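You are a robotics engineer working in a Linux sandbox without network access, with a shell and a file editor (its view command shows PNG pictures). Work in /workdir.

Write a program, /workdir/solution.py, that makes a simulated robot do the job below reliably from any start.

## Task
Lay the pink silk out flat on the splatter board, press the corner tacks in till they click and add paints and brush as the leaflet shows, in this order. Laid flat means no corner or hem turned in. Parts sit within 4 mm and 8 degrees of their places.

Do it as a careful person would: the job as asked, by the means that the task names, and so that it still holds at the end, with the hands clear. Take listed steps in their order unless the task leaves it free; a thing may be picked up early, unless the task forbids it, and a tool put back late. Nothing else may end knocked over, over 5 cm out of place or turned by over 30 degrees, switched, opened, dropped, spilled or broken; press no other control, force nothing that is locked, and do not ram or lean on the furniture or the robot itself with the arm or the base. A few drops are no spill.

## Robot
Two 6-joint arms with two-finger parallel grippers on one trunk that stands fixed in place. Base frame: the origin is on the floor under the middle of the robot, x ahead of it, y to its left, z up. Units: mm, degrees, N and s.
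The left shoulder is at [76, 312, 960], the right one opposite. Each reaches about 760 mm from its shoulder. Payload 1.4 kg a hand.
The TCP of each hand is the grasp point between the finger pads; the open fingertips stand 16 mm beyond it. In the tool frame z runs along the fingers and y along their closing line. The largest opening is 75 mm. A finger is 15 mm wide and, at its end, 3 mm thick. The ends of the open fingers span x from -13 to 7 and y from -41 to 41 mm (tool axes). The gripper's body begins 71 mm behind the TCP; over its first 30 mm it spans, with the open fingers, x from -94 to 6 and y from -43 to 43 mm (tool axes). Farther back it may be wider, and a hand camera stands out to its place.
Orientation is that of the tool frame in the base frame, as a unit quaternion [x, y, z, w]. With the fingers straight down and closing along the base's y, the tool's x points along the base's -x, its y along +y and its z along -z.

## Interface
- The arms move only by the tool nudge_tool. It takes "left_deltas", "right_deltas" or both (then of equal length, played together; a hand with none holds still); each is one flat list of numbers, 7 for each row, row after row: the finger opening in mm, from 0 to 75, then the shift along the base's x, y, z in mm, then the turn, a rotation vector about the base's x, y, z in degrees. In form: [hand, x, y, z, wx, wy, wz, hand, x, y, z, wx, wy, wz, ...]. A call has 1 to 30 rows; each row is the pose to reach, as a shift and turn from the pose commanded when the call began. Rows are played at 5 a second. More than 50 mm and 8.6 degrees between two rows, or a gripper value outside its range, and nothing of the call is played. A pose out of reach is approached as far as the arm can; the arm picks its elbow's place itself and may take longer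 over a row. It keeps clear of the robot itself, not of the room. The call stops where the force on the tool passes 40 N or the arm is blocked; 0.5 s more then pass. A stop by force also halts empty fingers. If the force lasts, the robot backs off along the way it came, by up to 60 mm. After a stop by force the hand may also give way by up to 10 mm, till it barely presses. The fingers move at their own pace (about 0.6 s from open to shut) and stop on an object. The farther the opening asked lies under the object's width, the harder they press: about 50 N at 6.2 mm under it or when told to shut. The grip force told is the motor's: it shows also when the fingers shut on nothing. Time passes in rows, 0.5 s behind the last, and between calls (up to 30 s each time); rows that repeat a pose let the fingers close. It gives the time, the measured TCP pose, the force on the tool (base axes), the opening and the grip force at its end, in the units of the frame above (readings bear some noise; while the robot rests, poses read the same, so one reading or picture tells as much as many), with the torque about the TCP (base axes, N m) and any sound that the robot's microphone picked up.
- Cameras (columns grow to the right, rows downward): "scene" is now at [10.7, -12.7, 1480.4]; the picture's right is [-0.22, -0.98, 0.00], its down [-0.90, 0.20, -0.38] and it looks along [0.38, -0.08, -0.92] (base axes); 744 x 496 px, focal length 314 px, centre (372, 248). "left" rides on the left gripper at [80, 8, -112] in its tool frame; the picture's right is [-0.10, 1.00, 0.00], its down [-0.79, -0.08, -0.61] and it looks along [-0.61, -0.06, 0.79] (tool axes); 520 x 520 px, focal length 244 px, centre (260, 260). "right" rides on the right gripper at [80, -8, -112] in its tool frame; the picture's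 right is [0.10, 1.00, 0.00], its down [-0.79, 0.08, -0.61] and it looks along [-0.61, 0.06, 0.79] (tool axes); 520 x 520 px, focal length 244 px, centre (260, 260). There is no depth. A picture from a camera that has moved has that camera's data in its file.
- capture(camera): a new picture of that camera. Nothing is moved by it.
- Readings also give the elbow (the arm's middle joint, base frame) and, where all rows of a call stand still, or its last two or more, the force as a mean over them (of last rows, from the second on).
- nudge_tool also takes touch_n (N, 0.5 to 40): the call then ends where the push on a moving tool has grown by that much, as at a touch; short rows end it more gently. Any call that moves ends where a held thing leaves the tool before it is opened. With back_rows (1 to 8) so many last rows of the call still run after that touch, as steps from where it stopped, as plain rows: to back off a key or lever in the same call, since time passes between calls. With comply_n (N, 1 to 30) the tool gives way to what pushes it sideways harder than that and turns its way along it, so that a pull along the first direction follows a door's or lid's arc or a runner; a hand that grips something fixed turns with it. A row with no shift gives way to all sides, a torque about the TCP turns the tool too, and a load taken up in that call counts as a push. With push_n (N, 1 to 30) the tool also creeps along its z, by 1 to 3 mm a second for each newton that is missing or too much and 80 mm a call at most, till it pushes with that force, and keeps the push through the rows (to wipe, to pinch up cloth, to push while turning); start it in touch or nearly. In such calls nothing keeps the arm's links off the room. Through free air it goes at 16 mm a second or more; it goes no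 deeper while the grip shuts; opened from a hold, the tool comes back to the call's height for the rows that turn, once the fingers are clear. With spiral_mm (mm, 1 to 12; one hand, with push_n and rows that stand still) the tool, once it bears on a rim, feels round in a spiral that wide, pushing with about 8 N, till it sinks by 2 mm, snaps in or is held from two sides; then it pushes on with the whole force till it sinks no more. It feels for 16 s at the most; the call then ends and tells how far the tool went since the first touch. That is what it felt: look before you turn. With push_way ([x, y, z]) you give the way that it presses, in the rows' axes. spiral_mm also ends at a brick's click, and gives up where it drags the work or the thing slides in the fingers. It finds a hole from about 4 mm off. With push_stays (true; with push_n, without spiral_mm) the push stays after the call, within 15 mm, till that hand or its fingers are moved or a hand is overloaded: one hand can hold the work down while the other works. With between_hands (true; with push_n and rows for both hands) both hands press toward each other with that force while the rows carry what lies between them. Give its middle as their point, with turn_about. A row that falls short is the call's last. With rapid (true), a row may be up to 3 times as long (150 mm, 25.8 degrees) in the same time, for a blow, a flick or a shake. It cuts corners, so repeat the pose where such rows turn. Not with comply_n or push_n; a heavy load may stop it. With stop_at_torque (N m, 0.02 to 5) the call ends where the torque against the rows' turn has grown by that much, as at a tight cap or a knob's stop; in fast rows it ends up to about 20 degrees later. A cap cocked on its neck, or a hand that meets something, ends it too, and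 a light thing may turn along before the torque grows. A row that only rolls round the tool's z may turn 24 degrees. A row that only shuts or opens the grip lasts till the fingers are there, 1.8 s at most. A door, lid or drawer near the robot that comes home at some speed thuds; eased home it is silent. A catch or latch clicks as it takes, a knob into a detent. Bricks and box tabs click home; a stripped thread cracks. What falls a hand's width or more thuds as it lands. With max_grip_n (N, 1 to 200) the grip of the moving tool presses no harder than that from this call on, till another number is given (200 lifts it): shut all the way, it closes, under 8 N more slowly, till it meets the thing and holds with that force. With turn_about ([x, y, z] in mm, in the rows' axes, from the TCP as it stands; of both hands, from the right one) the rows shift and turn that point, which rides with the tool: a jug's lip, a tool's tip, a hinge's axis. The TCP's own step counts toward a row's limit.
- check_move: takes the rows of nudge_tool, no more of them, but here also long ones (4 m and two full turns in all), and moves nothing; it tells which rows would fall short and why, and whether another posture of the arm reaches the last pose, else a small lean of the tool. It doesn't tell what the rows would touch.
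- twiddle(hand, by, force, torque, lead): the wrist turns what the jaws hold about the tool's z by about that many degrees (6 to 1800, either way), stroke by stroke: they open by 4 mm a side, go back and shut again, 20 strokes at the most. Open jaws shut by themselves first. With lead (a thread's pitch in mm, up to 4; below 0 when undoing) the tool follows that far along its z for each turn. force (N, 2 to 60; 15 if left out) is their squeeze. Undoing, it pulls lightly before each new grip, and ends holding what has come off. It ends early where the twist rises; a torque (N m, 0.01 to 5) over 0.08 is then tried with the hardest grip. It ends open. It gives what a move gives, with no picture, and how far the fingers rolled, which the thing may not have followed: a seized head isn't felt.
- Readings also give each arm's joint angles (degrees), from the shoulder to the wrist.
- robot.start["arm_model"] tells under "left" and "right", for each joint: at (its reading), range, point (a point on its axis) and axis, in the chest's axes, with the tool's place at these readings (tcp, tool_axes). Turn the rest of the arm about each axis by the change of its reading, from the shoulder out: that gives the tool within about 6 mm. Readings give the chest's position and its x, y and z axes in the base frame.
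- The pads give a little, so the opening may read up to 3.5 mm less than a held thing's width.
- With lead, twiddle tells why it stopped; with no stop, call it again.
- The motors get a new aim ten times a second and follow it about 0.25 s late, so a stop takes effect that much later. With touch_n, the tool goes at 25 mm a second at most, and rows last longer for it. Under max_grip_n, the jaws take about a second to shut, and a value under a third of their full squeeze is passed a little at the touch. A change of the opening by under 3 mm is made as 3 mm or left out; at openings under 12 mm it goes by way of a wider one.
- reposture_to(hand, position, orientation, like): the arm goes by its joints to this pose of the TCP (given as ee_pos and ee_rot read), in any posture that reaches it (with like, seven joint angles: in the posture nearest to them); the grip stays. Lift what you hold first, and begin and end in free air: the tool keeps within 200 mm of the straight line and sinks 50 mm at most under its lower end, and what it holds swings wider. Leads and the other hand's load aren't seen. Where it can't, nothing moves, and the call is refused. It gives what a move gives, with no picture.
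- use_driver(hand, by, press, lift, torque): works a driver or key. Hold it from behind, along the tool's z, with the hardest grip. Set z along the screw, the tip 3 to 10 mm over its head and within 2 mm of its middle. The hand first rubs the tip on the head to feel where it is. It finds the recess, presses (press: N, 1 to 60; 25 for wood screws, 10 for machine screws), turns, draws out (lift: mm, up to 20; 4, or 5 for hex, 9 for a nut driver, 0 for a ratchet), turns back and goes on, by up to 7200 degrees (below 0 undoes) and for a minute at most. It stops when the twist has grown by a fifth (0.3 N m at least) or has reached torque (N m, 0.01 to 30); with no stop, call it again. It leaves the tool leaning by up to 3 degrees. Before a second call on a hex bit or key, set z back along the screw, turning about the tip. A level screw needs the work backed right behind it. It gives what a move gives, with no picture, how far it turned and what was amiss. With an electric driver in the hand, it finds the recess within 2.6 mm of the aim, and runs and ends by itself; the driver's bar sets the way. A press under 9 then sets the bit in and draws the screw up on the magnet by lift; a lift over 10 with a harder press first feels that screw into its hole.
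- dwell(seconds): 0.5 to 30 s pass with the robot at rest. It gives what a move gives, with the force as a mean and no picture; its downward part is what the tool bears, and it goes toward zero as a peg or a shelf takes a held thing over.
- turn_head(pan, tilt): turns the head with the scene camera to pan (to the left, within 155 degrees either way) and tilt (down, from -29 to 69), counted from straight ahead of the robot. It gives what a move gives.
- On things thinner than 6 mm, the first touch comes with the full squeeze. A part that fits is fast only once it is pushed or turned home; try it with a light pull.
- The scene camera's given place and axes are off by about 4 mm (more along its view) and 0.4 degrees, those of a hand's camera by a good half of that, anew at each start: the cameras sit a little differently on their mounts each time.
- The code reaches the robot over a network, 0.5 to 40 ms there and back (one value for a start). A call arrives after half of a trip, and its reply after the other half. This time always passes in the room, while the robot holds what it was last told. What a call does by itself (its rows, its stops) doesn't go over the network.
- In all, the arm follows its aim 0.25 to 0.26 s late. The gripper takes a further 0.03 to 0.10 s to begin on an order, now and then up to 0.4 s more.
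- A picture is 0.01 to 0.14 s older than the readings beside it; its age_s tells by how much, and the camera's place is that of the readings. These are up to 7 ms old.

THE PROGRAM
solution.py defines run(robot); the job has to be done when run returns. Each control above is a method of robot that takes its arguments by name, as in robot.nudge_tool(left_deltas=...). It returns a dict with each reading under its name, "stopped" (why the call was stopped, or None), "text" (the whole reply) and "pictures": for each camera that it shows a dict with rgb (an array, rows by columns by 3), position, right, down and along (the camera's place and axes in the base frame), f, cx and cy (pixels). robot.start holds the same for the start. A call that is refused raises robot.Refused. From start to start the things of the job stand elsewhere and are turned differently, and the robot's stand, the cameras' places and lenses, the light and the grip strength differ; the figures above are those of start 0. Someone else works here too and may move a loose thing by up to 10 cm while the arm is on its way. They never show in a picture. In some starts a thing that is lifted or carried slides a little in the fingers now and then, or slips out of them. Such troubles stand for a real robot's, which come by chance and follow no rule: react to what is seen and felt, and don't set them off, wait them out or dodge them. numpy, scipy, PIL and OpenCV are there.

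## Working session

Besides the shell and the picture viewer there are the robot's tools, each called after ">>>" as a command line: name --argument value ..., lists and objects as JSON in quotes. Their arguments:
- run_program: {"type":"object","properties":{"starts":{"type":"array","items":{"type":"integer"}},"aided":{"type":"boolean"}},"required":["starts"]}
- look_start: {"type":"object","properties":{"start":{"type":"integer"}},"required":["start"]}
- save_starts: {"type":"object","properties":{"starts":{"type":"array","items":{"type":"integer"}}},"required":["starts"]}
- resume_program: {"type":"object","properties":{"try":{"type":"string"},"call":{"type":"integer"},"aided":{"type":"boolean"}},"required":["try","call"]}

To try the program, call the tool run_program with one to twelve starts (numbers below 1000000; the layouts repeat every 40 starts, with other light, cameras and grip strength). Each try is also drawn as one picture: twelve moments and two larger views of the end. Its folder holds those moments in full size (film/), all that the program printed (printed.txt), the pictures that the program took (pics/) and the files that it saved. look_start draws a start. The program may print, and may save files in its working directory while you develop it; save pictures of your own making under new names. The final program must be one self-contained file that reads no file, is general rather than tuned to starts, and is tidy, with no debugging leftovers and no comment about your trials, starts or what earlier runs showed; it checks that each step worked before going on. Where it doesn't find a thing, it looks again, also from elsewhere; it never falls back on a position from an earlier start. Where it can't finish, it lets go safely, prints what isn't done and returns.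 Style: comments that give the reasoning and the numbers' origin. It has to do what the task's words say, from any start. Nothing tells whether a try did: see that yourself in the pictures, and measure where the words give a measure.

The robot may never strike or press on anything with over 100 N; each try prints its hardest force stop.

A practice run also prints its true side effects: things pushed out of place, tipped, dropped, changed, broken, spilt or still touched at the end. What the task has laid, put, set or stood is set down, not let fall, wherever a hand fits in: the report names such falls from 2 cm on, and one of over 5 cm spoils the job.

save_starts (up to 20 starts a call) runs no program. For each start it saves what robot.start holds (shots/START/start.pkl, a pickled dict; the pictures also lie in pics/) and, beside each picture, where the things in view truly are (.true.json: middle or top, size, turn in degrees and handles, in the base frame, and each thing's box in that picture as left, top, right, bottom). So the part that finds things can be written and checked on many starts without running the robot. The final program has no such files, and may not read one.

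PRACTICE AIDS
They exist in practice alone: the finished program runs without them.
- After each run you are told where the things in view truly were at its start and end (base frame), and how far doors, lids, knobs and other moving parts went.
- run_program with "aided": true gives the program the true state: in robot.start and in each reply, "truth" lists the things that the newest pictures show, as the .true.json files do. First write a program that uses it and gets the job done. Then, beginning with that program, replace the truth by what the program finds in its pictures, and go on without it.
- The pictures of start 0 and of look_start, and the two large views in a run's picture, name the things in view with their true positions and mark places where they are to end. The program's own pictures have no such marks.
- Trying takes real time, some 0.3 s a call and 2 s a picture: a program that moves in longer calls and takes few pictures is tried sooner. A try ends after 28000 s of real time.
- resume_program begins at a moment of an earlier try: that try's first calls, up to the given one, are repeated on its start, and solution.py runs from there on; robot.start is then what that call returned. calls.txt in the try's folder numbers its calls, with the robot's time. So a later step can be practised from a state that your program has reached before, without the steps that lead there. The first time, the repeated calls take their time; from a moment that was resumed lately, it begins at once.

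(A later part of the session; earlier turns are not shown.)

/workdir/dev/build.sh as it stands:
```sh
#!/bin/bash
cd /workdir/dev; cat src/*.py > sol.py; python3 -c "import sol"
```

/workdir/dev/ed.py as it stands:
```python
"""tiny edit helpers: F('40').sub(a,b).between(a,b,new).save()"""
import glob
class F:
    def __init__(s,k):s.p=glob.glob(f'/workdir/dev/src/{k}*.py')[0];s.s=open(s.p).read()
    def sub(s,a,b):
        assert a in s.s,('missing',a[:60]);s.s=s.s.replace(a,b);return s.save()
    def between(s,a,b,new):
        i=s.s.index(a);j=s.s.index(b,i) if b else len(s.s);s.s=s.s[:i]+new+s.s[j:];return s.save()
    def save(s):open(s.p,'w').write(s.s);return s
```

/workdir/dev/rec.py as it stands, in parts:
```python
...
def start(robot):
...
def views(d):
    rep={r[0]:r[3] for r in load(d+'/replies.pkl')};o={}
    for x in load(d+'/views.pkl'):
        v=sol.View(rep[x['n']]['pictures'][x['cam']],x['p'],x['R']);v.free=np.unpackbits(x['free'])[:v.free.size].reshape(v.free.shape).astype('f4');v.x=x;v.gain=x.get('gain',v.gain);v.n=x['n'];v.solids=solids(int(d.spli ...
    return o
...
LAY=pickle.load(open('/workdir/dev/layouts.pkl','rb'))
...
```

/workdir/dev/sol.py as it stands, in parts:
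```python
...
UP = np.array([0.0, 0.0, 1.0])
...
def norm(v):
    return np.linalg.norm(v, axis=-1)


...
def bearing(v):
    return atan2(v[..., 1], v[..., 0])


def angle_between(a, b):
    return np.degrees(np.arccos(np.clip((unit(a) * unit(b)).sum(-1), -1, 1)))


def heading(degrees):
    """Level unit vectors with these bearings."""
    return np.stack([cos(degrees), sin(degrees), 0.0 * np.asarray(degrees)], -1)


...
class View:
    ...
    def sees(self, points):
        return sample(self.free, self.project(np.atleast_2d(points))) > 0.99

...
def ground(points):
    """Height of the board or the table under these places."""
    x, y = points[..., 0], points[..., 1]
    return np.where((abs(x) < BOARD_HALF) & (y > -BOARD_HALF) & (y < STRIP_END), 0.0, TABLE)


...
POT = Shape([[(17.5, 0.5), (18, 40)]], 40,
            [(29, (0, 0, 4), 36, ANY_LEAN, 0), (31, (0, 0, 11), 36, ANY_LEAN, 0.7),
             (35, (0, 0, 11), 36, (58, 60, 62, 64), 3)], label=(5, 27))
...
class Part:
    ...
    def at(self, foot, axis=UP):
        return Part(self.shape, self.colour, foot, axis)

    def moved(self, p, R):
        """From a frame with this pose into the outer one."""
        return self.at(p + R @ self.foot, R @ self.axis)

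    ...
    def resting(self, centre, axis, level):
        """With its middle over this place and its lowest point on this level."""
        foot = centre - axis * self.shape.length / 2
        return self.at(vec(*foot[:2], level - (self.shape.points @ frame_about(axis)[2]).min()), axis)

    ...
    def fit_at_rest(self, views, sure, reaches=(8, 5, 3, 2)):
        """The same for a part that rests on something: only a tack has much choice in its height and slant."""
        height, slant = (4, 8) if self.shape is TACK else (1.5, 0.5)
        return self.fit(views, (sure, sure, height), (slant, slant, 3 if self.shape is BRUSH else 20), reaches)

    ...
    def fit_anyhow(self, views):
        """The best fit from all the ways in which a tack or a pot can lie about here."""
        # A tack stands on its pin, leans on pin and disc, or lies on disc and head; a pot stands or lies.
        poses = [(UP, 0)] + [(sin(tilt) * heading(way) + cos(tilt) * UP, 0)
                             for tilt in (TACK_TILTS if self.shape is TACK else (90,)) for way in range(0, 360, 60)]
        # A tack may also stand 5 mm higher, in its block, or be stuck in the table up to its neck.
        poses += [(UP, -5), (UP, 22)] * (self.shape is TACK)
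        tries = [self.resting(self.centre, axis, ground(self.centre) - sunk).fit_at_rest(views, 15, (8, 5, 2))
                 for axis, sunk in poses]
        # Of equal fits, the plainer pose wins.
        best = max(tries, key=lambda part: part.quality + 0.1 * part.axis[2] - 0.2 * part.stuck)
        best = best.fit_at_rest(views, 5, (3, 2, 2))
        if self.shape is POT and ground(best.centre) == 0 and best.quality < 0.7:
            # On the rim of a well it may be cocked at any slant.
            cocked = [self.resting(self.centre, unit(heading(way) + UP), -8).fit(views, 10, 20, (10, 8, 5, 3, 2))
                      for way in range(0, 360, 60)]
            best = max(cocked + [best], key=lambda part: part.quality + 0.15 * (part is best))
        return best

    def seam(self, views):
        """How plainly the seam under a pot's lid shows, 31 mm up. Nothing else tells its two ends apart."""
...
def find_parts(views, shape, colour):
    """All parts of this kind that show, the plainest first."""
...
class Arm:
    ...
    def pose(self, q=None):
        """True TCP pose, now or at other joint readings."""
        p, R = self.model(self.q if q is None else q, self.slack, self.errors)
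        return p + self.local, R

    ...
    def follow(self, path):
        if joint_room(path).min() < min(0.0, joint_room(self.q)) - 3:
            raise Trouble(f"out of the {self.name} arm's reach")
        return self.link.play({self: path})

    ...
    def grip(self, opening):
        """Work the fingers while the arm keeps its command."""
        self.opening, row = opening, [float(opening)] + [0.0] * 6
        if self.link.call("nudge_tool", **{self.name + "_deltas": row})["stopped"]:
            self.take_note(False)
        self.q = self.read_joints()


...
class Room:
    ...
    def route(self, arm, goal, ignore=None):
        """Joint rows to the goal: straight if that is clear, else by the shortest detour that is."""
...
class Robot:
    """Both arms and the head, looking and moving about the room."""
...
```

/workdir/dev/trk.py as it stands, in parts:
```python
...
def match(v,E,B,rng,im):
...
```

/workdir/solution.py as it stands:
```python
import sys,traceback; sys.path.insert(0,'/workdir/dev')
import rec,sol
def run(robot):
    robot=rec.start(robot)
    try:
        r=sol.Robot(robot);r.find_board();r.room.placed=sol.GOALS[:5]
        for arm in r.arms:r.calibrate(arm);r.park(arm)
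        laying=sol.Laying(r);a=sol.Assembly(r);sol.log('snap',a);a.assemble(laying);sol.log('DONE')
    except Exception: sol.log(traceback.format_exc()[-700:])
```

View /workdir/v/a.png

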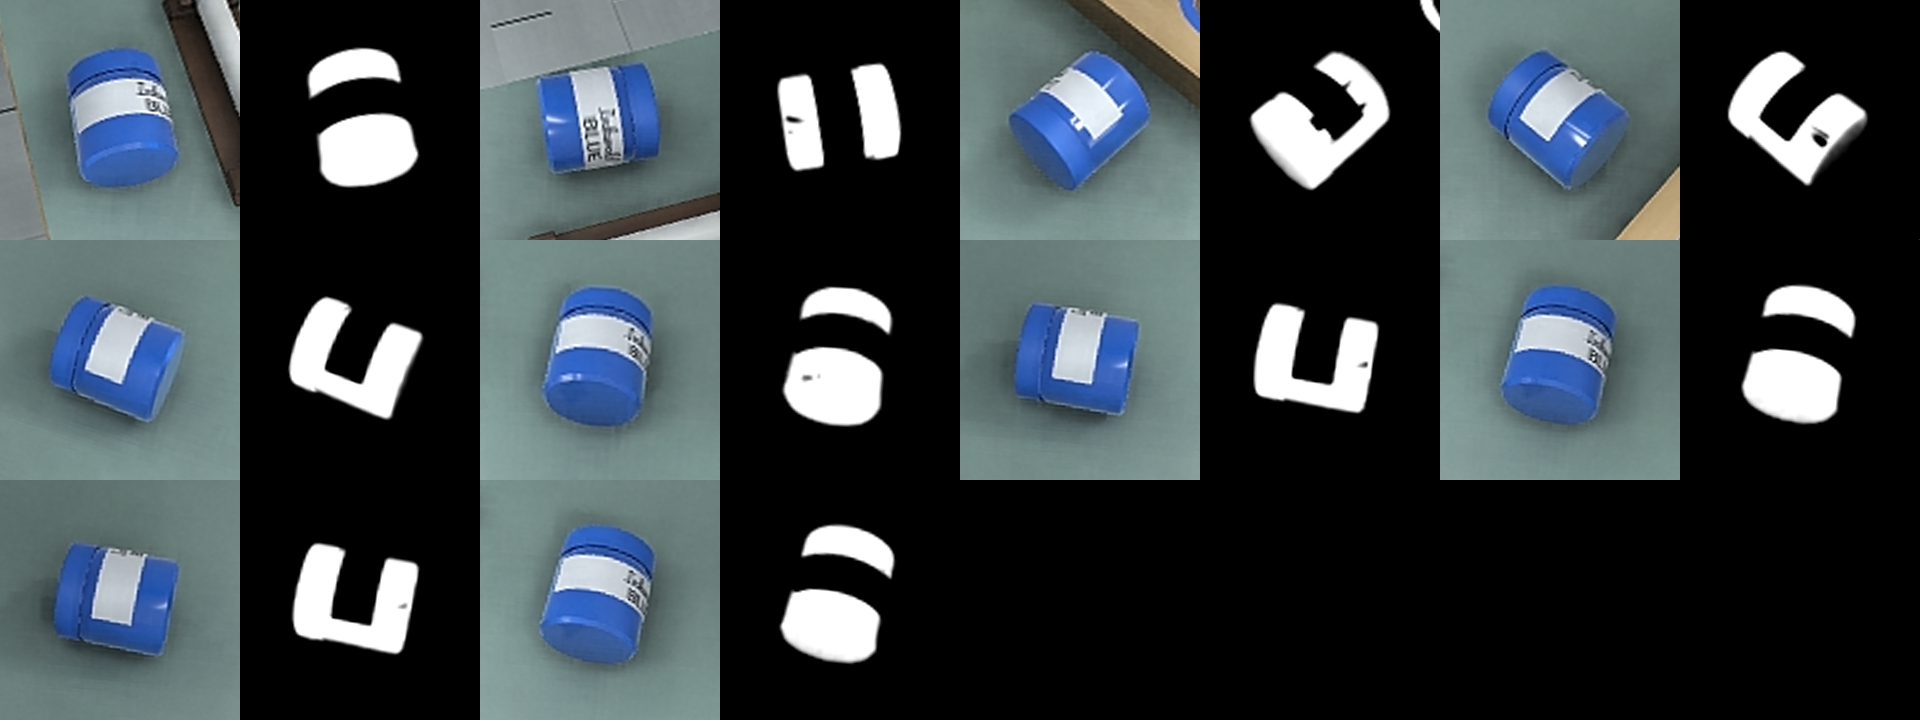

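```bash
cd /workdir/dev; python3 - <<'E'
from ed import F
F('30').sub('''        best = best.fit_at_rest(views, 5, (3, 2, 2))
        if self.shape is POT and ground''','''        best = best.fit_at_rest(views, 5, (3, 2, 2))
        if self.shape is POT and best.quality < 0.75:
            # The label cuts a lying pot's colour into two bands, 14 mm from its middle; the guess may be on either.
            lying = [self.resting(self.centre + 14 * axis, axis, ground(self.centre)).fit_at_rest(views, 15, (10, 6, 2))
                     for axis in heading(np.arange(0, 360, 30))]
            lying = max(lying, key=lambda part: part.quality).fit_at_rest(views, 5, (3, 2, 2))
            best = max(best, lying, key=lambda part: part.quality + 0.1 * part.axis[2])
        if self.shape is POT and ground''')
E
./build.sh; cat > t_lying2.py <<'E'
import rec,sol,sys,re,time
from sol import *
run=sys.argv[1];V=rec.views('/workdir/runs/'+run);B=rec.LAY[int(run.split('start')[1])%40][0];N=sorted(V)
for l in open(f'/workdir/runs/{run}/out.txt'):
    m=re.match(r'\[(\d+) .*\] examined',l)
    if not m:continue
    n=int(m[1]);views=[V[k] for k in N if k<=n][-2:]
    for t in views[-1].x['truth']:
        if 'pot' in t['name'] and t['tilt']>60:
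            c=t['centre']-B;col=t['name'].split()[0]
            if not all(v.sees(c).all() and norm(v.p-c)<330 for v in views):continue
            t0=time.time();F=find_parts(views,POT,col);s=''
            for f in F:
                a,b=f.seam(views),f.at(2*f.centre-f.foot,-f.axis).seam(views)
                s+=f'err {f.centre-c} q{f.quality:.2f} tilt {angle_between(f.axis,UP):.0f} @{bearing(f.axis*(1 if a>b else -1)):.0f} seam {max(a,b):.0f}/{min(a,b):.0f}'
            print(n,col,c,s,f'{time.time()-t0:.1f}s',flush=True)
E
python3 t_lying2.py 056_start625
```

```text
48 blue [-57. 503.  -2.] err [-1.1 -0.1  3. ] q0.90 tilt 90 @-7 seam 109/29 0.2s
88 blue [  4. 285.  -2.] err [-0.1  0.6  0.2] q0.93 tilt 90 @90 seam 82/41 0.3s
127 blue [ 55. 377.  -2.] err [0.1 0.4 0.4] q0.83 tilt 90 @43 seam 117/17 0.3s
158 blue [ 55. 377.  -2.] err [-0.1  0.3  1.5] q0.89 tilt 90 @43 seam 107/12 0.3s
189 blue [ 55. 377.  -2.] err [0.1 0.1 1.2] q0.90 tilt 90 @44 seam 101/14 0.3s
220 blue [ 55. 377.  -2.] err [-0.3  0.6  1.6] q0.88 tilt 90 @43 seam 110/13 0.3s
252 blue [ 55. 377.  -2.] err [ 0.4  0.7 -0. ] q0.89 tilt 90 @44 seam 112/14 0.3s
283 blue [ 55. 377.  -2.] err [0.3 0.2 0.2] q0.88 tilt 90 @43 seam 110/15 0.3s
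314 blue [ 55. 377.  -2.] err [0.3 0.6 0.8] q0.85 tilt 90 @43 seam 108/16 0.3s
346 blue [ 55. 377.  -2.] err [0.1 0.4 0.7] q0.88 tilt 90 @43 seam 104/12 0.3s
```

```bash
cd /workdir/dev; cat > stub_drop.py <<'E'
import sys,traceback,os; sys.path.insert(0,'/workdir/dev')
import rec,sol,numpy as np
def run(robot):
    robot=rec.start(robot);rng=np.random.default_rng(robot.k)
    pots=[c+' pot' for c in sol.WELLS];rng.shuffle(pots)
    todo=pots[:2]+[['tack','brush','tack'][robot.k%3]]
    travel=sol.Robot.travel
    def tr(s,arm,q,ignore=None):
        if arm.held and arm.width>3 and arm.held.name in todo and (arm.held.name!='tack' or rng.random()<.5):
            todo.remove(arm.held.name);path=s.room.route(arm,q,ignore);k=int(len(path)*rng.choice([0,.15,.4,.7,1]))
            if k:arm.follow(path[:k])
            sol.log('INJECT',k,len(path),arm.held.moved(*arm.pose()));arm.grip(arm.held.girth+8);arm.grip(0)
        travel(s,arm,q,ignore)
    sol.Robot.travel=tr
    try: sol.run(robot)
    except Exception: sol.log(traceback.format_exc()[-700:])
E
cp stub_drop.py ../solution.py
```

```text
(no output)
```

>>> run_program --starts '[1,2,6,7,11,14,15,16,19,21,27,32]' --aided true

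```text
start 1: the program ran to its end; ended at 1235 s after 876 calls; force stops 0; side effects: none; picture: runs/057_start1/film.png
truly, at the start (base frame, mm): pink silk middle [413.0, -391.0, 757.0], its own corners [[439.0, -329.0, 740.0], [452.0, -459.0, 740.0], [343.0, -491.0, 740.0], [347.0, -278.0, 742.0]], 43% lying open; splatter board top [450.0, -90.0, 760.0], turned -90.0 degrees; red paint pot middle [544.0, 197.0, 760.0], turned -78.0 degrees; blue paint pot middle [614.0, 269.0, 760.0], turned -70.0 degrees; black paint pot middle [479.0, 217.0, 760.0], turned -177.0 degrees; yellow paint pot middle [549.0, 267.0, 760.0], turned -92.0 degrees; white splatter brush middle [426.0, 385.0, 754.0], turned -94.0 degrees; silk tack middle [621.0, 368.0, 759.0], turned -79.0 degrees; silk tack middle [451.0, 283.0, 759.0], turned 42.0 degrees; silk tack middle [288.0, 192.0, 764.0], turned 179.0 degrees; silk tack middle [289.0, 370.0, 759.0], turned -43.0 degrees; brush rest middle [420.0, 386.0, 747.0], turned -94.0 degrees; tack block middle [331.0, 252.0, 749.0], turned -87.0 degrees
truly, at the end (base frame, mm): pink silk middle [450.0, -90.0, 760.0], its own corners [[572.0, 35.0, 760.0], [575.0, -213.0, 760.0], [327.0, -214.0, 760.0], [326.0, 34.0, 761.0]], 100% lying open; splatter board top [450.0, -90.0, 760.0], turned -90.0 degrees; red paint pot middle [504.0, 108.0, 769.0], turned -30.0 degrees; blue paint pot middle [447.0, 108.0, 769.0], turned -70.0 degrees; black paint pot middle [389.0, 108.0, 769.0], turned 162.0 degrees; yellow paint pot middle [331.0, 108.0, 769.0], turned -117.0 degrees; white splatter brush middle [568.0, 108.0, 841.0], turned -116.0 degrees; silk tack middle [319.0, 5.0, 768.0], turned 178.0 degrees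; silk tack middle [319.0, -185.0, 768.0], turned -38.0 degrees; silk tack middle [581.0, -185.0, 768.0], turned 107.0 degrees; silk tack middle [581.0, 5.0, 768.0], turned -132.0 degrees; brush rest middle [420.0, 386.0, 747.0], turned -94.0 degrees; tack block middle [331.0, 252.0, 749.0], turned -87.0 degrees

start 2: the program ran to its end; ended at 1416 s after 959 calls; force stops 0; side effects: none; picture: runs/057_start2/film.png
truly, at the start (base frame, mm): pink silk middle [363.0, -291.0, 757.0], its own corners [[389.0, -229.0, 740.0], [402.0, -359.0, 740.0], [293.0, -391.0, 740.0], [297.0, -178.0, 742.0]], 43% lying open; splatter board top [400.0, 10.0, 760.0], turned -90.0 degrees; red paint pot middle [411.0, 333.0, 760.0], turned -120.0 degrees; blue paint pot middle [641.0, 296.0, 760.0], turned -111.0 degrees; black paint pot middle [390.0, 406.0, 760.0], turned -69.0 degrees; yellow paint pot middle [543.0, 326.0, 760.0], turned 109.0 degrees; white splatter brush middle [499.0, 483.0, 754.0], turned -96.0 degrees; silk tack middle [400.0, 263.0, 757.0], turned 143.0 degrees; silk tack middle [301.0, 270.0, 759.0], turned -179.0 degrees; silk tack middle [232.0, 375.0, 764.0], turned -30.0 degrees; silk tack middle [320.0, 472.0, 759.0], turned 61.0 degrees; tack block middle [290.0, 355.0, 749.0], turned -90.0 degrees; brush rest middle [494.0, 484.0, 747.0], turned -96.0 degrees
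truly, at the end (base frame, mm): pink silk middle [399.0, 11.0, 760.0], its own corners [[521.0, 136.0, 760.0], [525.0, -111.0, 760.0], [277.0, -114.0, 760.0], [273.0, 132.0, 761.0]], 100% lying open; splatter board top [400.0, 10.0, 760.0], turned -90.0 degrees; red paint pot middle [455.0, 208.0, 769.0], turned -132.0 degrees; blue paint pot middle [398.0, 208.0, 769.0], turned -135.0 degrees; black paint pot middle [338.0, 208.0, 769.0], turned -79.0 degrees; yellow paint pot middle [281.0, 207.0, 769.0], turned 104.0 degrees; white splatter brush middle [518.0, 209.0, 841.0], turned -150.0 degrees; silk tack middle [269.0, 105.0, 768.0], turned 103.0 degrees; silk tack middle [269.0, -85.0, 768.0], turned -149.0 degrees; silk tack middle [531.0, 105.0, 768.0], turned -155.0 degrees; silk tack middle [531.0, -85.0, 768.0], turned -55.0 degrees; tack block middle [290.0, 355.0, 749.0], turned -90.0 degrees; brush rest middle [494.0, 485.0, 747.0], turned -95.0 degrees

start 6: the program ran to its end; ended at 1328 s after 921 calls; force stops 0; side effects: none; picture: runs/057_start6/film.png
truly, at the start (base frame, mm): pink silk middle [413.0, -341.0, 757.0], its own corners [[439.0, -279.0, 740.0], [452.0, -409.0, 740.0], [343.0, -441.0, 740.0], [347.0, -228.0, 742.0]], 43% lying open; splatter board top [450.0, -40.0, 760.0], turned -90.0 degrees; red paint pot middle [374.0, 471.0, 760.0], turned 71.0 degrees; blue paint pot middle [449.0, 272.0, 760.0], turned -88.0 degrees; black paint pot middle [526.0, 339.0, 760.0], turned 11.0 degrees; yellow paint pot middle [655.0, 251.0, 760.0], turned 16.0 degrees; white splatter brush middle [518.0, 433.0, 754.0], turned -68.0 degrees; silk tack middle [460.0, 353.0, 759.0], turned -63.0 degrees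; silk tack middle [561.0, 250.0, 759.0], turned -8.0 degrees; silk tack middle [272.0, 197.0, 759.0], turned 168.0 degrees; silk tack middle [462.0, 223.0, 756.0], turned 79.0 degrees; tack block middle [340.0, 305.0, 749.0], turned -90.0 degrees; brush rest middle [512.0, 431.0, 747.0], turned -68.0 degrees
truly, at the end (base frame, mm): pink silk middle [450.0, -40.0, 761.0], its own corners [[574.0, 84.0, 760.0], [572.0, -164.0, 760.0], [326.0, -163.0, 762.0], [327.0, 85.0, 761.0]], 100% lying open; splatter board top [450.0, -40.0, 760.0], turned -90.0 degrees; red paint pot middle [504.0, 158.0, 769.0], turned 78.0 degrees; blue paint pot middle [447.0, 158.0, 769.0], turned -87.0 degrees; black paint pot middle [388.0, 158.0, 769.0], turned 36.0 degrees; yellow paint pot middle [331.0, 158.0, 769.0], turned -46.0 degrees; white splatter brush middle [568.0, 158.0, 841.0], turned -144.0 degrees; silk tack middle [319.0, 55.0, 768.0], turned -157.0 degrees; silk tack middle [319.0, -135.0, 768.0], turned -74.0 degrees; silk tack middle [581.0, -135.0, 768.0], turned 92.0 degrees; silk tack middle [581.0, 55.0, 768.0], turned -49.0 degrees; tack block middle [340.0, 305.0, 749.0], turned -90.0 degrees; brush rest middle [512.0, 431.0, 747.0], turned -68.0 degrees

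start 7: the program ran to its end; ended at 1554 s after 961 calls; force stops 0; side effects: none; picture: runs/057_start7/film.png
truly, at the start (base frame, mm): pink silk middle [413.0, -491.0, 757.0], its own corners [[439.0, -429.0, 740.0], [452.0, -559.0, 740.0], [343.0, -591.0, 740.0], [347.0, -378.0, 742.0]], 43% lying open; splatter board top [450.0, -190.0, 760.0], turned -90.0 degrees; red paint pot middle [521.0, 207.0, 760.0], turned -79.0 degrees; blue paint pot middle [492.0, 114.0, 760.0], turned 16.0 degrees; black paint pot middle [270.0, 56.0, 760.0], turned -13.0 degrees; yellow paint pot middle [615.0, 83.0, 760.0], turned 11.0 degrees; white splatter brush middle [422.0, 305.0, 754.0], turned -101.0 degrees; silk tack middle [355.0, 233.0, 756.0], turned -30.0 degrees; silk tack middle [304.0, 296.0, 759.0], turned -80.0 degrees; silk tack middle [417.0, 92.0, 759.0], turned -153.0 degrees; silk tack middle [731.0, 152.0, 759.0], turned 58.0 degrees; tack block middle [340.0, 155.0, 749.0], turned -90.0 degrees; brush rest middle [416.0, 307.0, 747.0], turned -101.0 degrees
truly, at the end (base frame, mm): pink silk middle [450.0, -189.0, 761.0], its own corners [[574.0, -67.0, 760.0], [573.0, -313.0, 760.0], [325.0, -312.0, 760.0], [328.0, -64.0, 760.0]], 100% lying open; splatter board top [450.0, -190.0, 760.0], turned -90.0 degrees; red paint pot middle [505.0, 8.0, 769.0], turned -59.0 degrees; blue paint pot middle [454.0, 11.0, 774.0], turned 71.0 degrees; black paint pot middle [270.0, 56.0, 760.0], turned -13.0 degrees; yellow paint pot middle [615.0, 83.0, 760.0], turned 11.0 degrees; white splatter brush middle [422.0, 305.0, 754.0], turned -101.0 degrees; silk tack middle [581.0, -95.0, 768.0], turned -144.0 degrees; silk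 tack middle [319.0, -95.0, 768.0], turned 180.0 degrees; silk tack middle [581.0, -285.0, 768.0], turned -141.0 degrees; silk tack middle [319.0, -285.0, 768.0], turned 18.0 degrees; brush rest middle [416.0, 307.0, 747.0], turned -101.0 degrees; tack block middle [340.0, 155.0, 749.0], turned -90.0 degrees

start 11: the program ran to its end; ended at 1647 s after 1112 calls; force stops 1, the hardest at 45 N; side effects: none; picture: runs/057_start11/film.png
truly, at the start (base frame, mm): pink silk middle [463.0, -441.0, 757.0], its own corners [[489.0, -379.0, 740.0], [502.0, -509.0, 740.0], [393.0, -541.0, 740.0], [397.0, -328.0, 742.0]], 43% lying open; splatter board top [500.0, -140.0, 760.0], turned -90.0 degrees; red paint pot middle [555.0, 199.0, 760.0], turned -8.0 degrees; blue paint pot middle [659.0, 291.0, 760.0], turned 5.0 degrees; black paint pot middle [376.0, 351.0, 760.0], turned 104.0 degrees; yellow paint pot middle [622.0, 145.0, 760.0], turned 136.0 degrees; white splatter brush middle [509.0, 299.0, 754.0], turned -94.0 degrees; silk tack middle [322.0, 169.0, 756.0], turned 16.0 degrees; silk tack middle [313.0, 324.0, 759.0], turned 151.0 degrees; silk tack middle [325.0, 87.0, 759.0], turned 77.0 degrees; silk tack middle [435.0, 127.0, 759.0], turned 83.0 degrees; tack block middle [390.0, 205.0, 749.0], turned -90.0 degrees; brush rest middle [503.0, 300.0, 747.0], turned -94.0 degrees
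truly, at the end (base frame, mm): pink silk middle [500.0, -140.0, 761.0], its own corners [[623.0, -17.0, 760.0], [622.0, -264.0, 760.0], [375.0, -261.0, 760.0], [378.0, -14.0, 762.0]], 100% lying open; splatter board top [500.0, -140.0, 760.0], turned -90.0 degrees; red paint pot middle [555.0, 58.0, 769.0], turned 18.0 degrees; blue paint pot middle [496.0, 58.0, 769.0], turned 5.0 degrees; black paint pot middle [439.0, 58.0, 769.0], turned 120.0 degrees; yellow paint pot middle [381.0, 58.0, 769.0], turned 177.0 degrees; white splatter brush middle [618.0, 57.0, 841.0], turned -124.0 degrees; silk tack middle [631.0, -45.0, 768.0], turned -71.0 degrees; silk tack middle [369.0, -235.0, 768.0], turned 26.0 degrees; silk tack middle [631.0, -235.0, 768.0], turned 37.0 degrees; silk tack middle [369.0, -45.0, 768.0], turned -170.0 degrees; tack block middle [390.0, 205.0, 749.0], turned -90.0 degrees; brush rest middle [503.0, 300.0, 747.0], turned -94.0 degrees

start 14: the program ran to its end; ended at 1291 s after 880 calls; force stops 0; side effects: none; picture: runs/057_start14/film.png
truly, at the start (base frame, mm): pink silk middle [463.0, -341.0, 757.0], its own corners [[489.0, -279.0, 740.0], [502.0, -409.0, 740.0], [393.0, -441.0, 740.0], [397.0, -228.0, 742.0]], 43% lying open; splatter board top [500.0, -40.0, 760.0], turned -90.0 degrees; red paint pot middle [601.0, 308.0, 760.0], turned 90.0 degrees; blue paint pot middle [497.0, 256.0, 760.0], turned -94.0 degrees; black paint pot middle [344.0, 406.0, 760.0], turned -92.0 degrees; yellow paint pot middle [764.0, 307.0, 760.0], turned -173.0 degrees; white splatter brush middle [615.0, 446.0, 754.0], turned -98.0 degrees; silk tack middle [434.0, 456.0, 759.0], turned -18.0 degrees;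 silk tack middle [495.0, 317.0, 759.0], turned -31.0 degrees; silk tack middle [400.0, 214.0, 757.0], turned -107.0 degrees; silk tack middle [305.0, 319.0, 759.0], turned -85.0 degrees; tack block middle [390.0, 305.0, 749.0], turned -90.0 degrees; brush rest middle [609.0, 448.0, 747.0], turned -98.0 degrees
truly, at the end (base frame, mm): pink silk middle [501.0, -39.0, 760.0], its own corners [[624.0, 85.0, 760.0], [626.0, -163.0, 760.0], [379.0, -163.0, 760.0], [376.0, 85.0, 761.0]], 100% lying open; splatter board top [500.0, -40.0, 760.0], turned -90.0 degrees; red paint pot middle [555.0, 158.0, 769.0], turned 101.0 degrees; blue paint pot middle [497.0, 158.0, 769.0], turned -94.0 degrees; black paint pot middle [439.0, 157.0, 769.0], turned 16.0 degrees; yellow paint pot middle [381.0, 157.0, 769.0], turned -162.0 degrees; white splatter brush middle [618.0, 158.0, 841.0], turned -142.0 degrees; silk tack middle [369.0, -135.0, 768.0], turned -105.0 degrees; silk tack middle [631.0, 55.0, 768.0], turned -51.0 degrees; silk tack middle [369.0, 55.0, 768.0], turned -58.0 degrees; silk tack middle [631.0, -135.0, 768.0], turned -124.0 degrees; tack block middle [390.0, 305.0, 749.0], turned -90.0 degrees

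start 15: the program ran to its end; ended at 1100 s after 749 calls; force stops 0; side effects: none; picture: runs/057_start15/film.png
truly, at the start (base frame, mm): pink silk middle [363.0, -341.0, 757.0], its own corners [[389.0, -279.0, 740.0], [402.0, -408.0, 740.0], [293.0, -440.0, 740.0], [297.0, -228.0, 742.0]], 43% lying open; splatter board top [400.0, -40.0, 760.0], turned -90.0 degrees; red paint pot middle [594.0, 222.0, 760.0], turned -30.0 degrees; blue paint pot middle [424.0, 232.0, 760.0], turned -173.0 degrees; black paint pot middle [234.0, 433.0, 760.0], turned -77.0 degrees; yellow paint pot middle [590.0, 455.0, 760.0], turned -126.0 degrees; white splatter brush middle [454.0, 428.0, 754.0], turned -105.0 degrees; silk tack middle [383.0, 301.0, 756.0], turned -59.0 degrees; silk tack middle [548.0, 307.0, 759.0], turned 13.0 degrees; silk tack middle [332.0, 423.0, 759.0], turned -76.0 degrees; silk tack middle [490.0, 220.0, 756.0], turned -77.0 degrees; tack block middle [312.0, 318.0, 749.0], turned -87.0 degrees; brush rest middle [448.0, 430.0, 747.0], turned -105.0 degrees
truly, at the end (base frame, mm): pink silk middle [399.0, -40.0, 761.0], its own corners [[523.0, 85.0, 760.0], [523.0, -163.0, 760.0], [276.0, -165.0, 760.0], [277.0, 83.0, 761.0]], 100% lying open; splatter board top [400.0, -40.0, 760.0], turned -90.0 degrees; red paint pot middle [455.0, 159.0, 769.0], turned -46.0 degrees; blue paint pot middle [396.0, 158.0, 769.0], turned 154.0 degrees; black paint pot middle [339.0, 158.0, 769.0], turned -52.0 degrees; yellow paint pot middle [281.0, 158.0, 769.0], turned 154.0 degrees; white splatter brush middle [517.0, 158.0, 841.0], turned -141.0 degrees; silk tack middle [531.0, 55.0, 768.0], turned -88.0 degrees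; silk tack middle [531.0, -135.0, 768.0], turned -11.0 degrees; silk tack middle [269.0, -135.0, 768.0], turned 168.0 degrees; silk tack middle [269.0, 55.0, 768.0], turned -159.0 degrees; tack block middle [312.0, 318.0, 749.0], turned -87.0 degrees; brush rest middle [448.0, 429.0, 747.0], turned -105.0 degrees

start 16: the program ran to its end; ended at 1422 s after 842 calls; force stops 0; side effects: none; picture: runs/057_start16/film.png
truly, at the start (base frame, mm): pink silk middle [363.0, -391.0, 757.0], its own corners [[389.0, -329.0, 740.0], [402.0, -459.0, 740.0], [293.0, -491.0, 740.0], [297.0, -278.0, 742.0]], 43% lying open; splatter board top [400.0, -90.0, 760.0], turned -90.0 degrees; red paint pot middle [450.0, 301.0, 760.0], turned -160.0 degrees; blue paint pot middle [387.0, 173.0, 760.0], turned 93.0 degrees; black paint pot middle [552.0, 200.0, 760.0], turned -17.0 degrees; yellow paint pot middle [268.0, 367.0, 760.0], turned 175.0 degrees; white splatter brush middle [444.0, 387.0, 754.0], turned -101.0 degrees; silk tack middle [249.0, 177.0, 759.0], turned -35.0 degrees; silk tack middle [447.0, 164.0, 757.0], turned -136.0 degrees; silk tack middle [207.0, 307.0, 759.0], turned -89.0 degrees; silk tack middle [540.0, 309.0, 759.0], turned -66.0 degrees; brush rest middle [438.0, 389.0, 747.0], turned -101.0 degrees; tack block middle [290.0, 255.0, 749.0], turned -90.0 degrees
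truly, at the end (base frame, mm): pink silk middle [400.0, -90.0, 760.0], its own corners [[523.0, 34.0, 760.0], [523.0, -214.0, 760.0], [276.0, -214.0, 760.0], [275.0, 35.0, 761.0]], 100% lying open; splatter board top [400.0, -90.0, 760.0], turned -90.0 degrees; red paint pot middle [456.0, 109.0, 769.0], turned 173.0 degrees; blue paint pot middle [397.0, 108.0, 769.0], turned 132.0 degrees; black paint pot middle [415.0, 211.0, 758.0], turned -45.0 degrees; yellow paint pot middle [268.0, 367.0, 760.0], turned 175.0 degrees; white splatter brush middle [444.0, 387.0, 754.0], turned -101.0 degrees; silk tack middle [531.0, 5.0, 768.0], turned -90.0 degrees; silk tack middle [269.0, -185.0, 768.0], turned 135.0 degrees; silk tack middle [269.0, 5.0, 768.0], turned -74.0 degrees; silk tack middle [531.0, -185.0, 768.0], turned -131.0 degrees; tack block middle [290.0, 255.0, 749.0], turned -90.0 degrees; brush rest middle [438.0, 389.0, 747.0], turned -101.0 degrees

start 19: the program ran to its end; ended at 1033 s after 711 calls; force stops 0; side effects: none; picture: runs/057_start19/film.png
truly, at the start (base frame, mm): pink silk middle [363.0, -341.0, 757.0], its own corners [[389.0, -279.0, 740.0], [402.0, -408.0, 740.0], [293.0, -440.0, 740.0], [297.0, -228.0, 742.0]], 43% lying open; splatter board top [400.0, -40.0, 760.0], turned -90.0 degrees; red paint pot middle [449.0, 300.0, 760.0], turned 5.0 degrees; blue paint pot middle [578.0, 222.0, 760.0], turned 106.0 degrees; black paint pot middle [283.0, 449.0, 760.0], turned -93.0 degrees; yellow paint pot middle [391.0, 242.0, 760.0], turned 172.0 degrees; white splatter brush middle [443.0, 452.0, 754.0], turned -75.0 degrees; silk tack middle [450.0, 358.0, 759.0], turned 1.0 degrees; silk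 tack middle [211.0, 390.0, 759.0], turned -115.0 degrees; silk tack middle [537.0, 302.0, 759.0], turned 63.0 degrees; silk tack middle [199.0, 206.0, 759.0], turned -144.0 degrees; tack block middle [290.0, 305.0, 749.0], turned -90.0 degrees; brush rest middle [437.0, 452.0, 747.0], turned -75.0 degrees
truly, at the end (base frame, mm): pink silk middle [400.0, -40.0, 760.0], its own corners [[523.0, 85.0, 760.0], [523.0, -163.0, 760.0], [277.0, -164.0, 760.0], [276.0, 84.0, 761.0]], 100% lying open; splatter board top [400.0, -40.0, 760.0], turned -90.0 degrees; red paint pot middle [455.0, 158.0, 769.0], turned -34.0 degrees; blue paint pot middle [396.0, 158.0, 769.0], turned 82.0 degrees; black paint pot middle [338.0, 158.0, 769.0], turned -179.0 degrees; yellow paint pot middle [281.0, 159.0, 769.0], turned 152.0 degrees; white splatter brush middle [518.0, 158.0, 841.0], turned -91.0 degrees; silk tack middle [269.0, -135.0, 768.0], turned -135.0 degrees; silk tack middle [531.0, 55.0, 768.0], turned 119.0 degrees; silk tack middle [531.0, -135.0, 768.0], turned 30.0 degrees; silk tack middle [269.0, 55.0, 768.0], turned 165.0 degrees; tack block middle [290.0, 305.0, 749.0], turned -90.0 degrees; brush rest middle [437.0, 451.0, 747.0], turned -75.0 degrees

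start 21: the program ran to its end; ended at 1650 s after 1031 calls; force stops 0; side effects: none; picture: runs/057_start21/film.png
truly, at the start (base frame, mm): pink silk middle [413.0, -391.0, 757.0], its own corners [[439.0, -329.0, 740.0], [452.0, -458.0, 740.0], [343.0, -490.0, 740.0], [347.0, -278.0, 742.0]], 43% lying open; splatter board top [450.0, -90.0, 760.0], turned -90.0 degrees; red paint pot middle [583.0, 418.0, 760.0], turned -154.0 degrees; blue paint pot middle [531.0, 310.0, 760.0], turned 72.0 degrees; black paint pot middle [639.0, 230.0, 760.0], turned 75.0 degrees; yellow paint pot middle [540.0, 203.0, 760.0], turned -36.0 degrees; white splatter brush middle [426.0, 367.0, 754.0], turned -92.0 degrees; silk tack middle [487.0, 428.0, 759.0], turned 33.0 degrees; silk tack middle [259.0, 208.0, 759.0], turned -156.0 degrees; silk tack middle [287.0, 362.0, 759.0], turned -44.0 degrees; silk tack middle [339.0, 228.0, 764.0], turned 70.0 degrees; tack block middle [355.0, 260.0, 749.0], turned -91.0 degrees; brush rest middle [420.0, 368.0, 747.0], turned -92.0 degrees
truly, at the end (base frame, mm): pink silk middle [449.0, -90.0, 760.0], its own corners [[574.0, 33.0, 760.0], [572.0, -214.0, 760.0], [325.0, -215.0, 760.0], [326.0, 35.0, 760.0]], 100% lying open; splatter board top [450.0, -90.0, 760.0], turned -90.0 degrees; red paint pot middle [505.0, 108.0, 769.0], turned 177.0 degrees; blue paint pot middle [447.0, 109.0, 769.0], turned 107.0 degrees; black paint pot middle [388.0, 109.0, 769.0], turned 92.0 degrees; yellow paint pot middle [331.0, 108.0, 769.0], turned 48.0 degrees; white splatter brush middle [568.0, 107.0, 841.0], turned -136.0 degrees; silk tack middle [319.0, -185.0, 768.0], turned -7.0 degrees; silk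 tack middle [581.0, -185.0, 768.0], turned 136.0 degrees; silk tack middle [581.0, 5.0, 768.0], turned -155.0 degrees; silk tack middle [319.0, 5.0, 768.0], turned -79.0 degrees; brush rest middle [420.0, 366.0, 747.0], turned -93.0 degrees; tack block middle [355.0, 258.0, 749.0], turned -84.0 degrees

start 27: the program ran to its end; ended at 1225 s after 647 calls; force stops 0; side effects: none; picture: runs/057_start27/film.png
truly, at the start (base frame, mm): pink silk middle [363.0, -391.0, 757.0], its own corners [[389.0, -329.0, 740.0], [402.0, -458.0, 740.0], [293.0, -490.0, 740.0], [297.0, -278.0, 742.0]], 43% lying open; splatter board top [400.0, -90.0, 760.0], turned -90.0 degrees; red paint pot middle [254.0, 362.0, 760.0], turned -151.0 degrees; blue paint pot middle [466.0, 231.0, 760.0], turned 90.0 degrees; black paint pot middle [323.0, 424.0, 760.0], turned -172.0 degrees; yellow paint pot middle [495.0, 289.0, 760.0], turned 63.0 degrees; white splatter brush middle [384.0, 362.0, 754.0], turned -78.0 degrees; silk tack middle [482.0, 164.0, 757.0], turned -12.0 degrees; silk tack middle [395.0, 260.0, 759.0], turned -90.0 degrees; silk tack middle [360.0, 153.0, 766.0], turned -142.0 degrees; silk tack middle [562.0, 264.0, 759.0], turned -66.0 degrees; brush rest middle [378.0, 361.0, 747.0], turned -78.0 degrees; tack block middle [290.0, 255.0, 749.0], turned -90.0 degrees
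truly, at the end (base frame, mm): pink silk middle [399.0, -91.0, 760.0], its own corners [[523.0, 33.0, 760.0], [523.0, -214.0, 760.0], [275.0, -214.0, 760.0], [277.0, 34.0, 762.0]], 100% lying open; splatter board top [400.0, -90.0, 760.0], turned -90.0 degrees; red paint pot middle [254.0, 362.0, 760.0], turned -151.0 degrees; blue paint pot middle [466.0, 231.0, 760.0], turned 90.0 degrees; black paint pot middle [323.0, 424.0, 760.0], turned -172.0 degrees; yellow paint pot middle [495.0, 289.0, 760.0], turned 63.0 degrees; white splatter brush middle [384.0, 362.0, 754.0], turned -78.0 degrees; silk tack middle [531.0, 5.0, 768.0], turned -129.0 degrees; silk tack middle [363.0, 257.0, 737.0], turned -123.0 degrees; silk tack middle [531.0, -185.0, 768.0], turned 153.0 degrees; silk tack middle [269.0, -185.0, 768.0], turned -140.0 degrees; brush rest middle [378.0, 361.0, 747.0], turned -78.0 degrees; tack block middle [290.0, 255.0, 749.0], turned -90.0 degrees

start 32: the program ran to its end; ended at 1167 s after 796 calls; force stops 0; side effects: none; picture: runs/057_start32/film.png
truly, at the start (base frame, mm): pink silk middle [413.0, -491.0, 757.0], its own corners [[439.0, -429.0, 740.0], [452.0, -558.0, 740.0], [343.0, -590.0, 740.0], [347.0, -378.0, 742.0]], 43% lying open; splatter board top [450.0, -190.0, 760.0], turned -90.0 degrees; red paint pot middle [708.0, 71.0, 760.0], turned -1.0 degrees; blue paint pot middle [587.0, 249.0, 760.0], turned -30.0 degrees; black paint pot middle [341.0, 313.0, 760.0], turned 40.0 degrees; yellow paint pot middle [545.0, 106.0, 760.0], turned -85.0 degrees; white splatter brush middle [462.0, 282.0, 754.0], turned -63.0 degrees; silk tack middle [263.0, 296.0, 759.0], turned -9.0 degrees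; silk tack middle [419.0, 78.0, 759.0], turned 148.0 degrees; silk tack middle [457.0, 168.0, 759.0], turned -68.0 degrees; silk tack middle [303.0, 211.0, 756.0], turned 9.0 degrees; brush rest middle [456.0, 280.0, 747.0], turned -63.0 degrees; tack block middle [334.0, 144.0, 749.0], turned -89.0 degrees
truly, at the end (base frame, mm): pink silk middle [451.0, -190.0, 760.0], its own corners [[576.0, -65.0, 760.0], [575.0, -313.0, 760.0], [327.0, -314.0, 760.0], [328.0, -66.0, 761.0]], 100% lying open; splatter board top [450.0, -190.0, 760.0], turned -90.0 degrees; red paint pot middle [505.0, 8.0, 769.0], turned 36.0 degrees; blue paint pot middle [447.0, 8.0, 769.0], turned 78.0 degrees; black paint pot middle [388.0, 8.0, 769.0], turned 60.0 degrees; yellow paint pot middle [330.0, 8.0, 769.0], turned -80.0 degrees; white splatter brush middle [568.0, 8.0, 841.0], turned -125.0 degrees; silk tack middle [581.0, -285.0, 768.0], turned -113.0 degrees; silk tack middle [581.0, -95.0, 768.0], turned -37.0 degrees; silk tack middle [319.0, -95.0, 768.0], turned -15.0 degrees; silk tack middle [319.0, -285.0, 768.0], turned -142.0 degrees; brush rest middle [457.0, 278.0, 747.0], turned -63.0 degrees
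```

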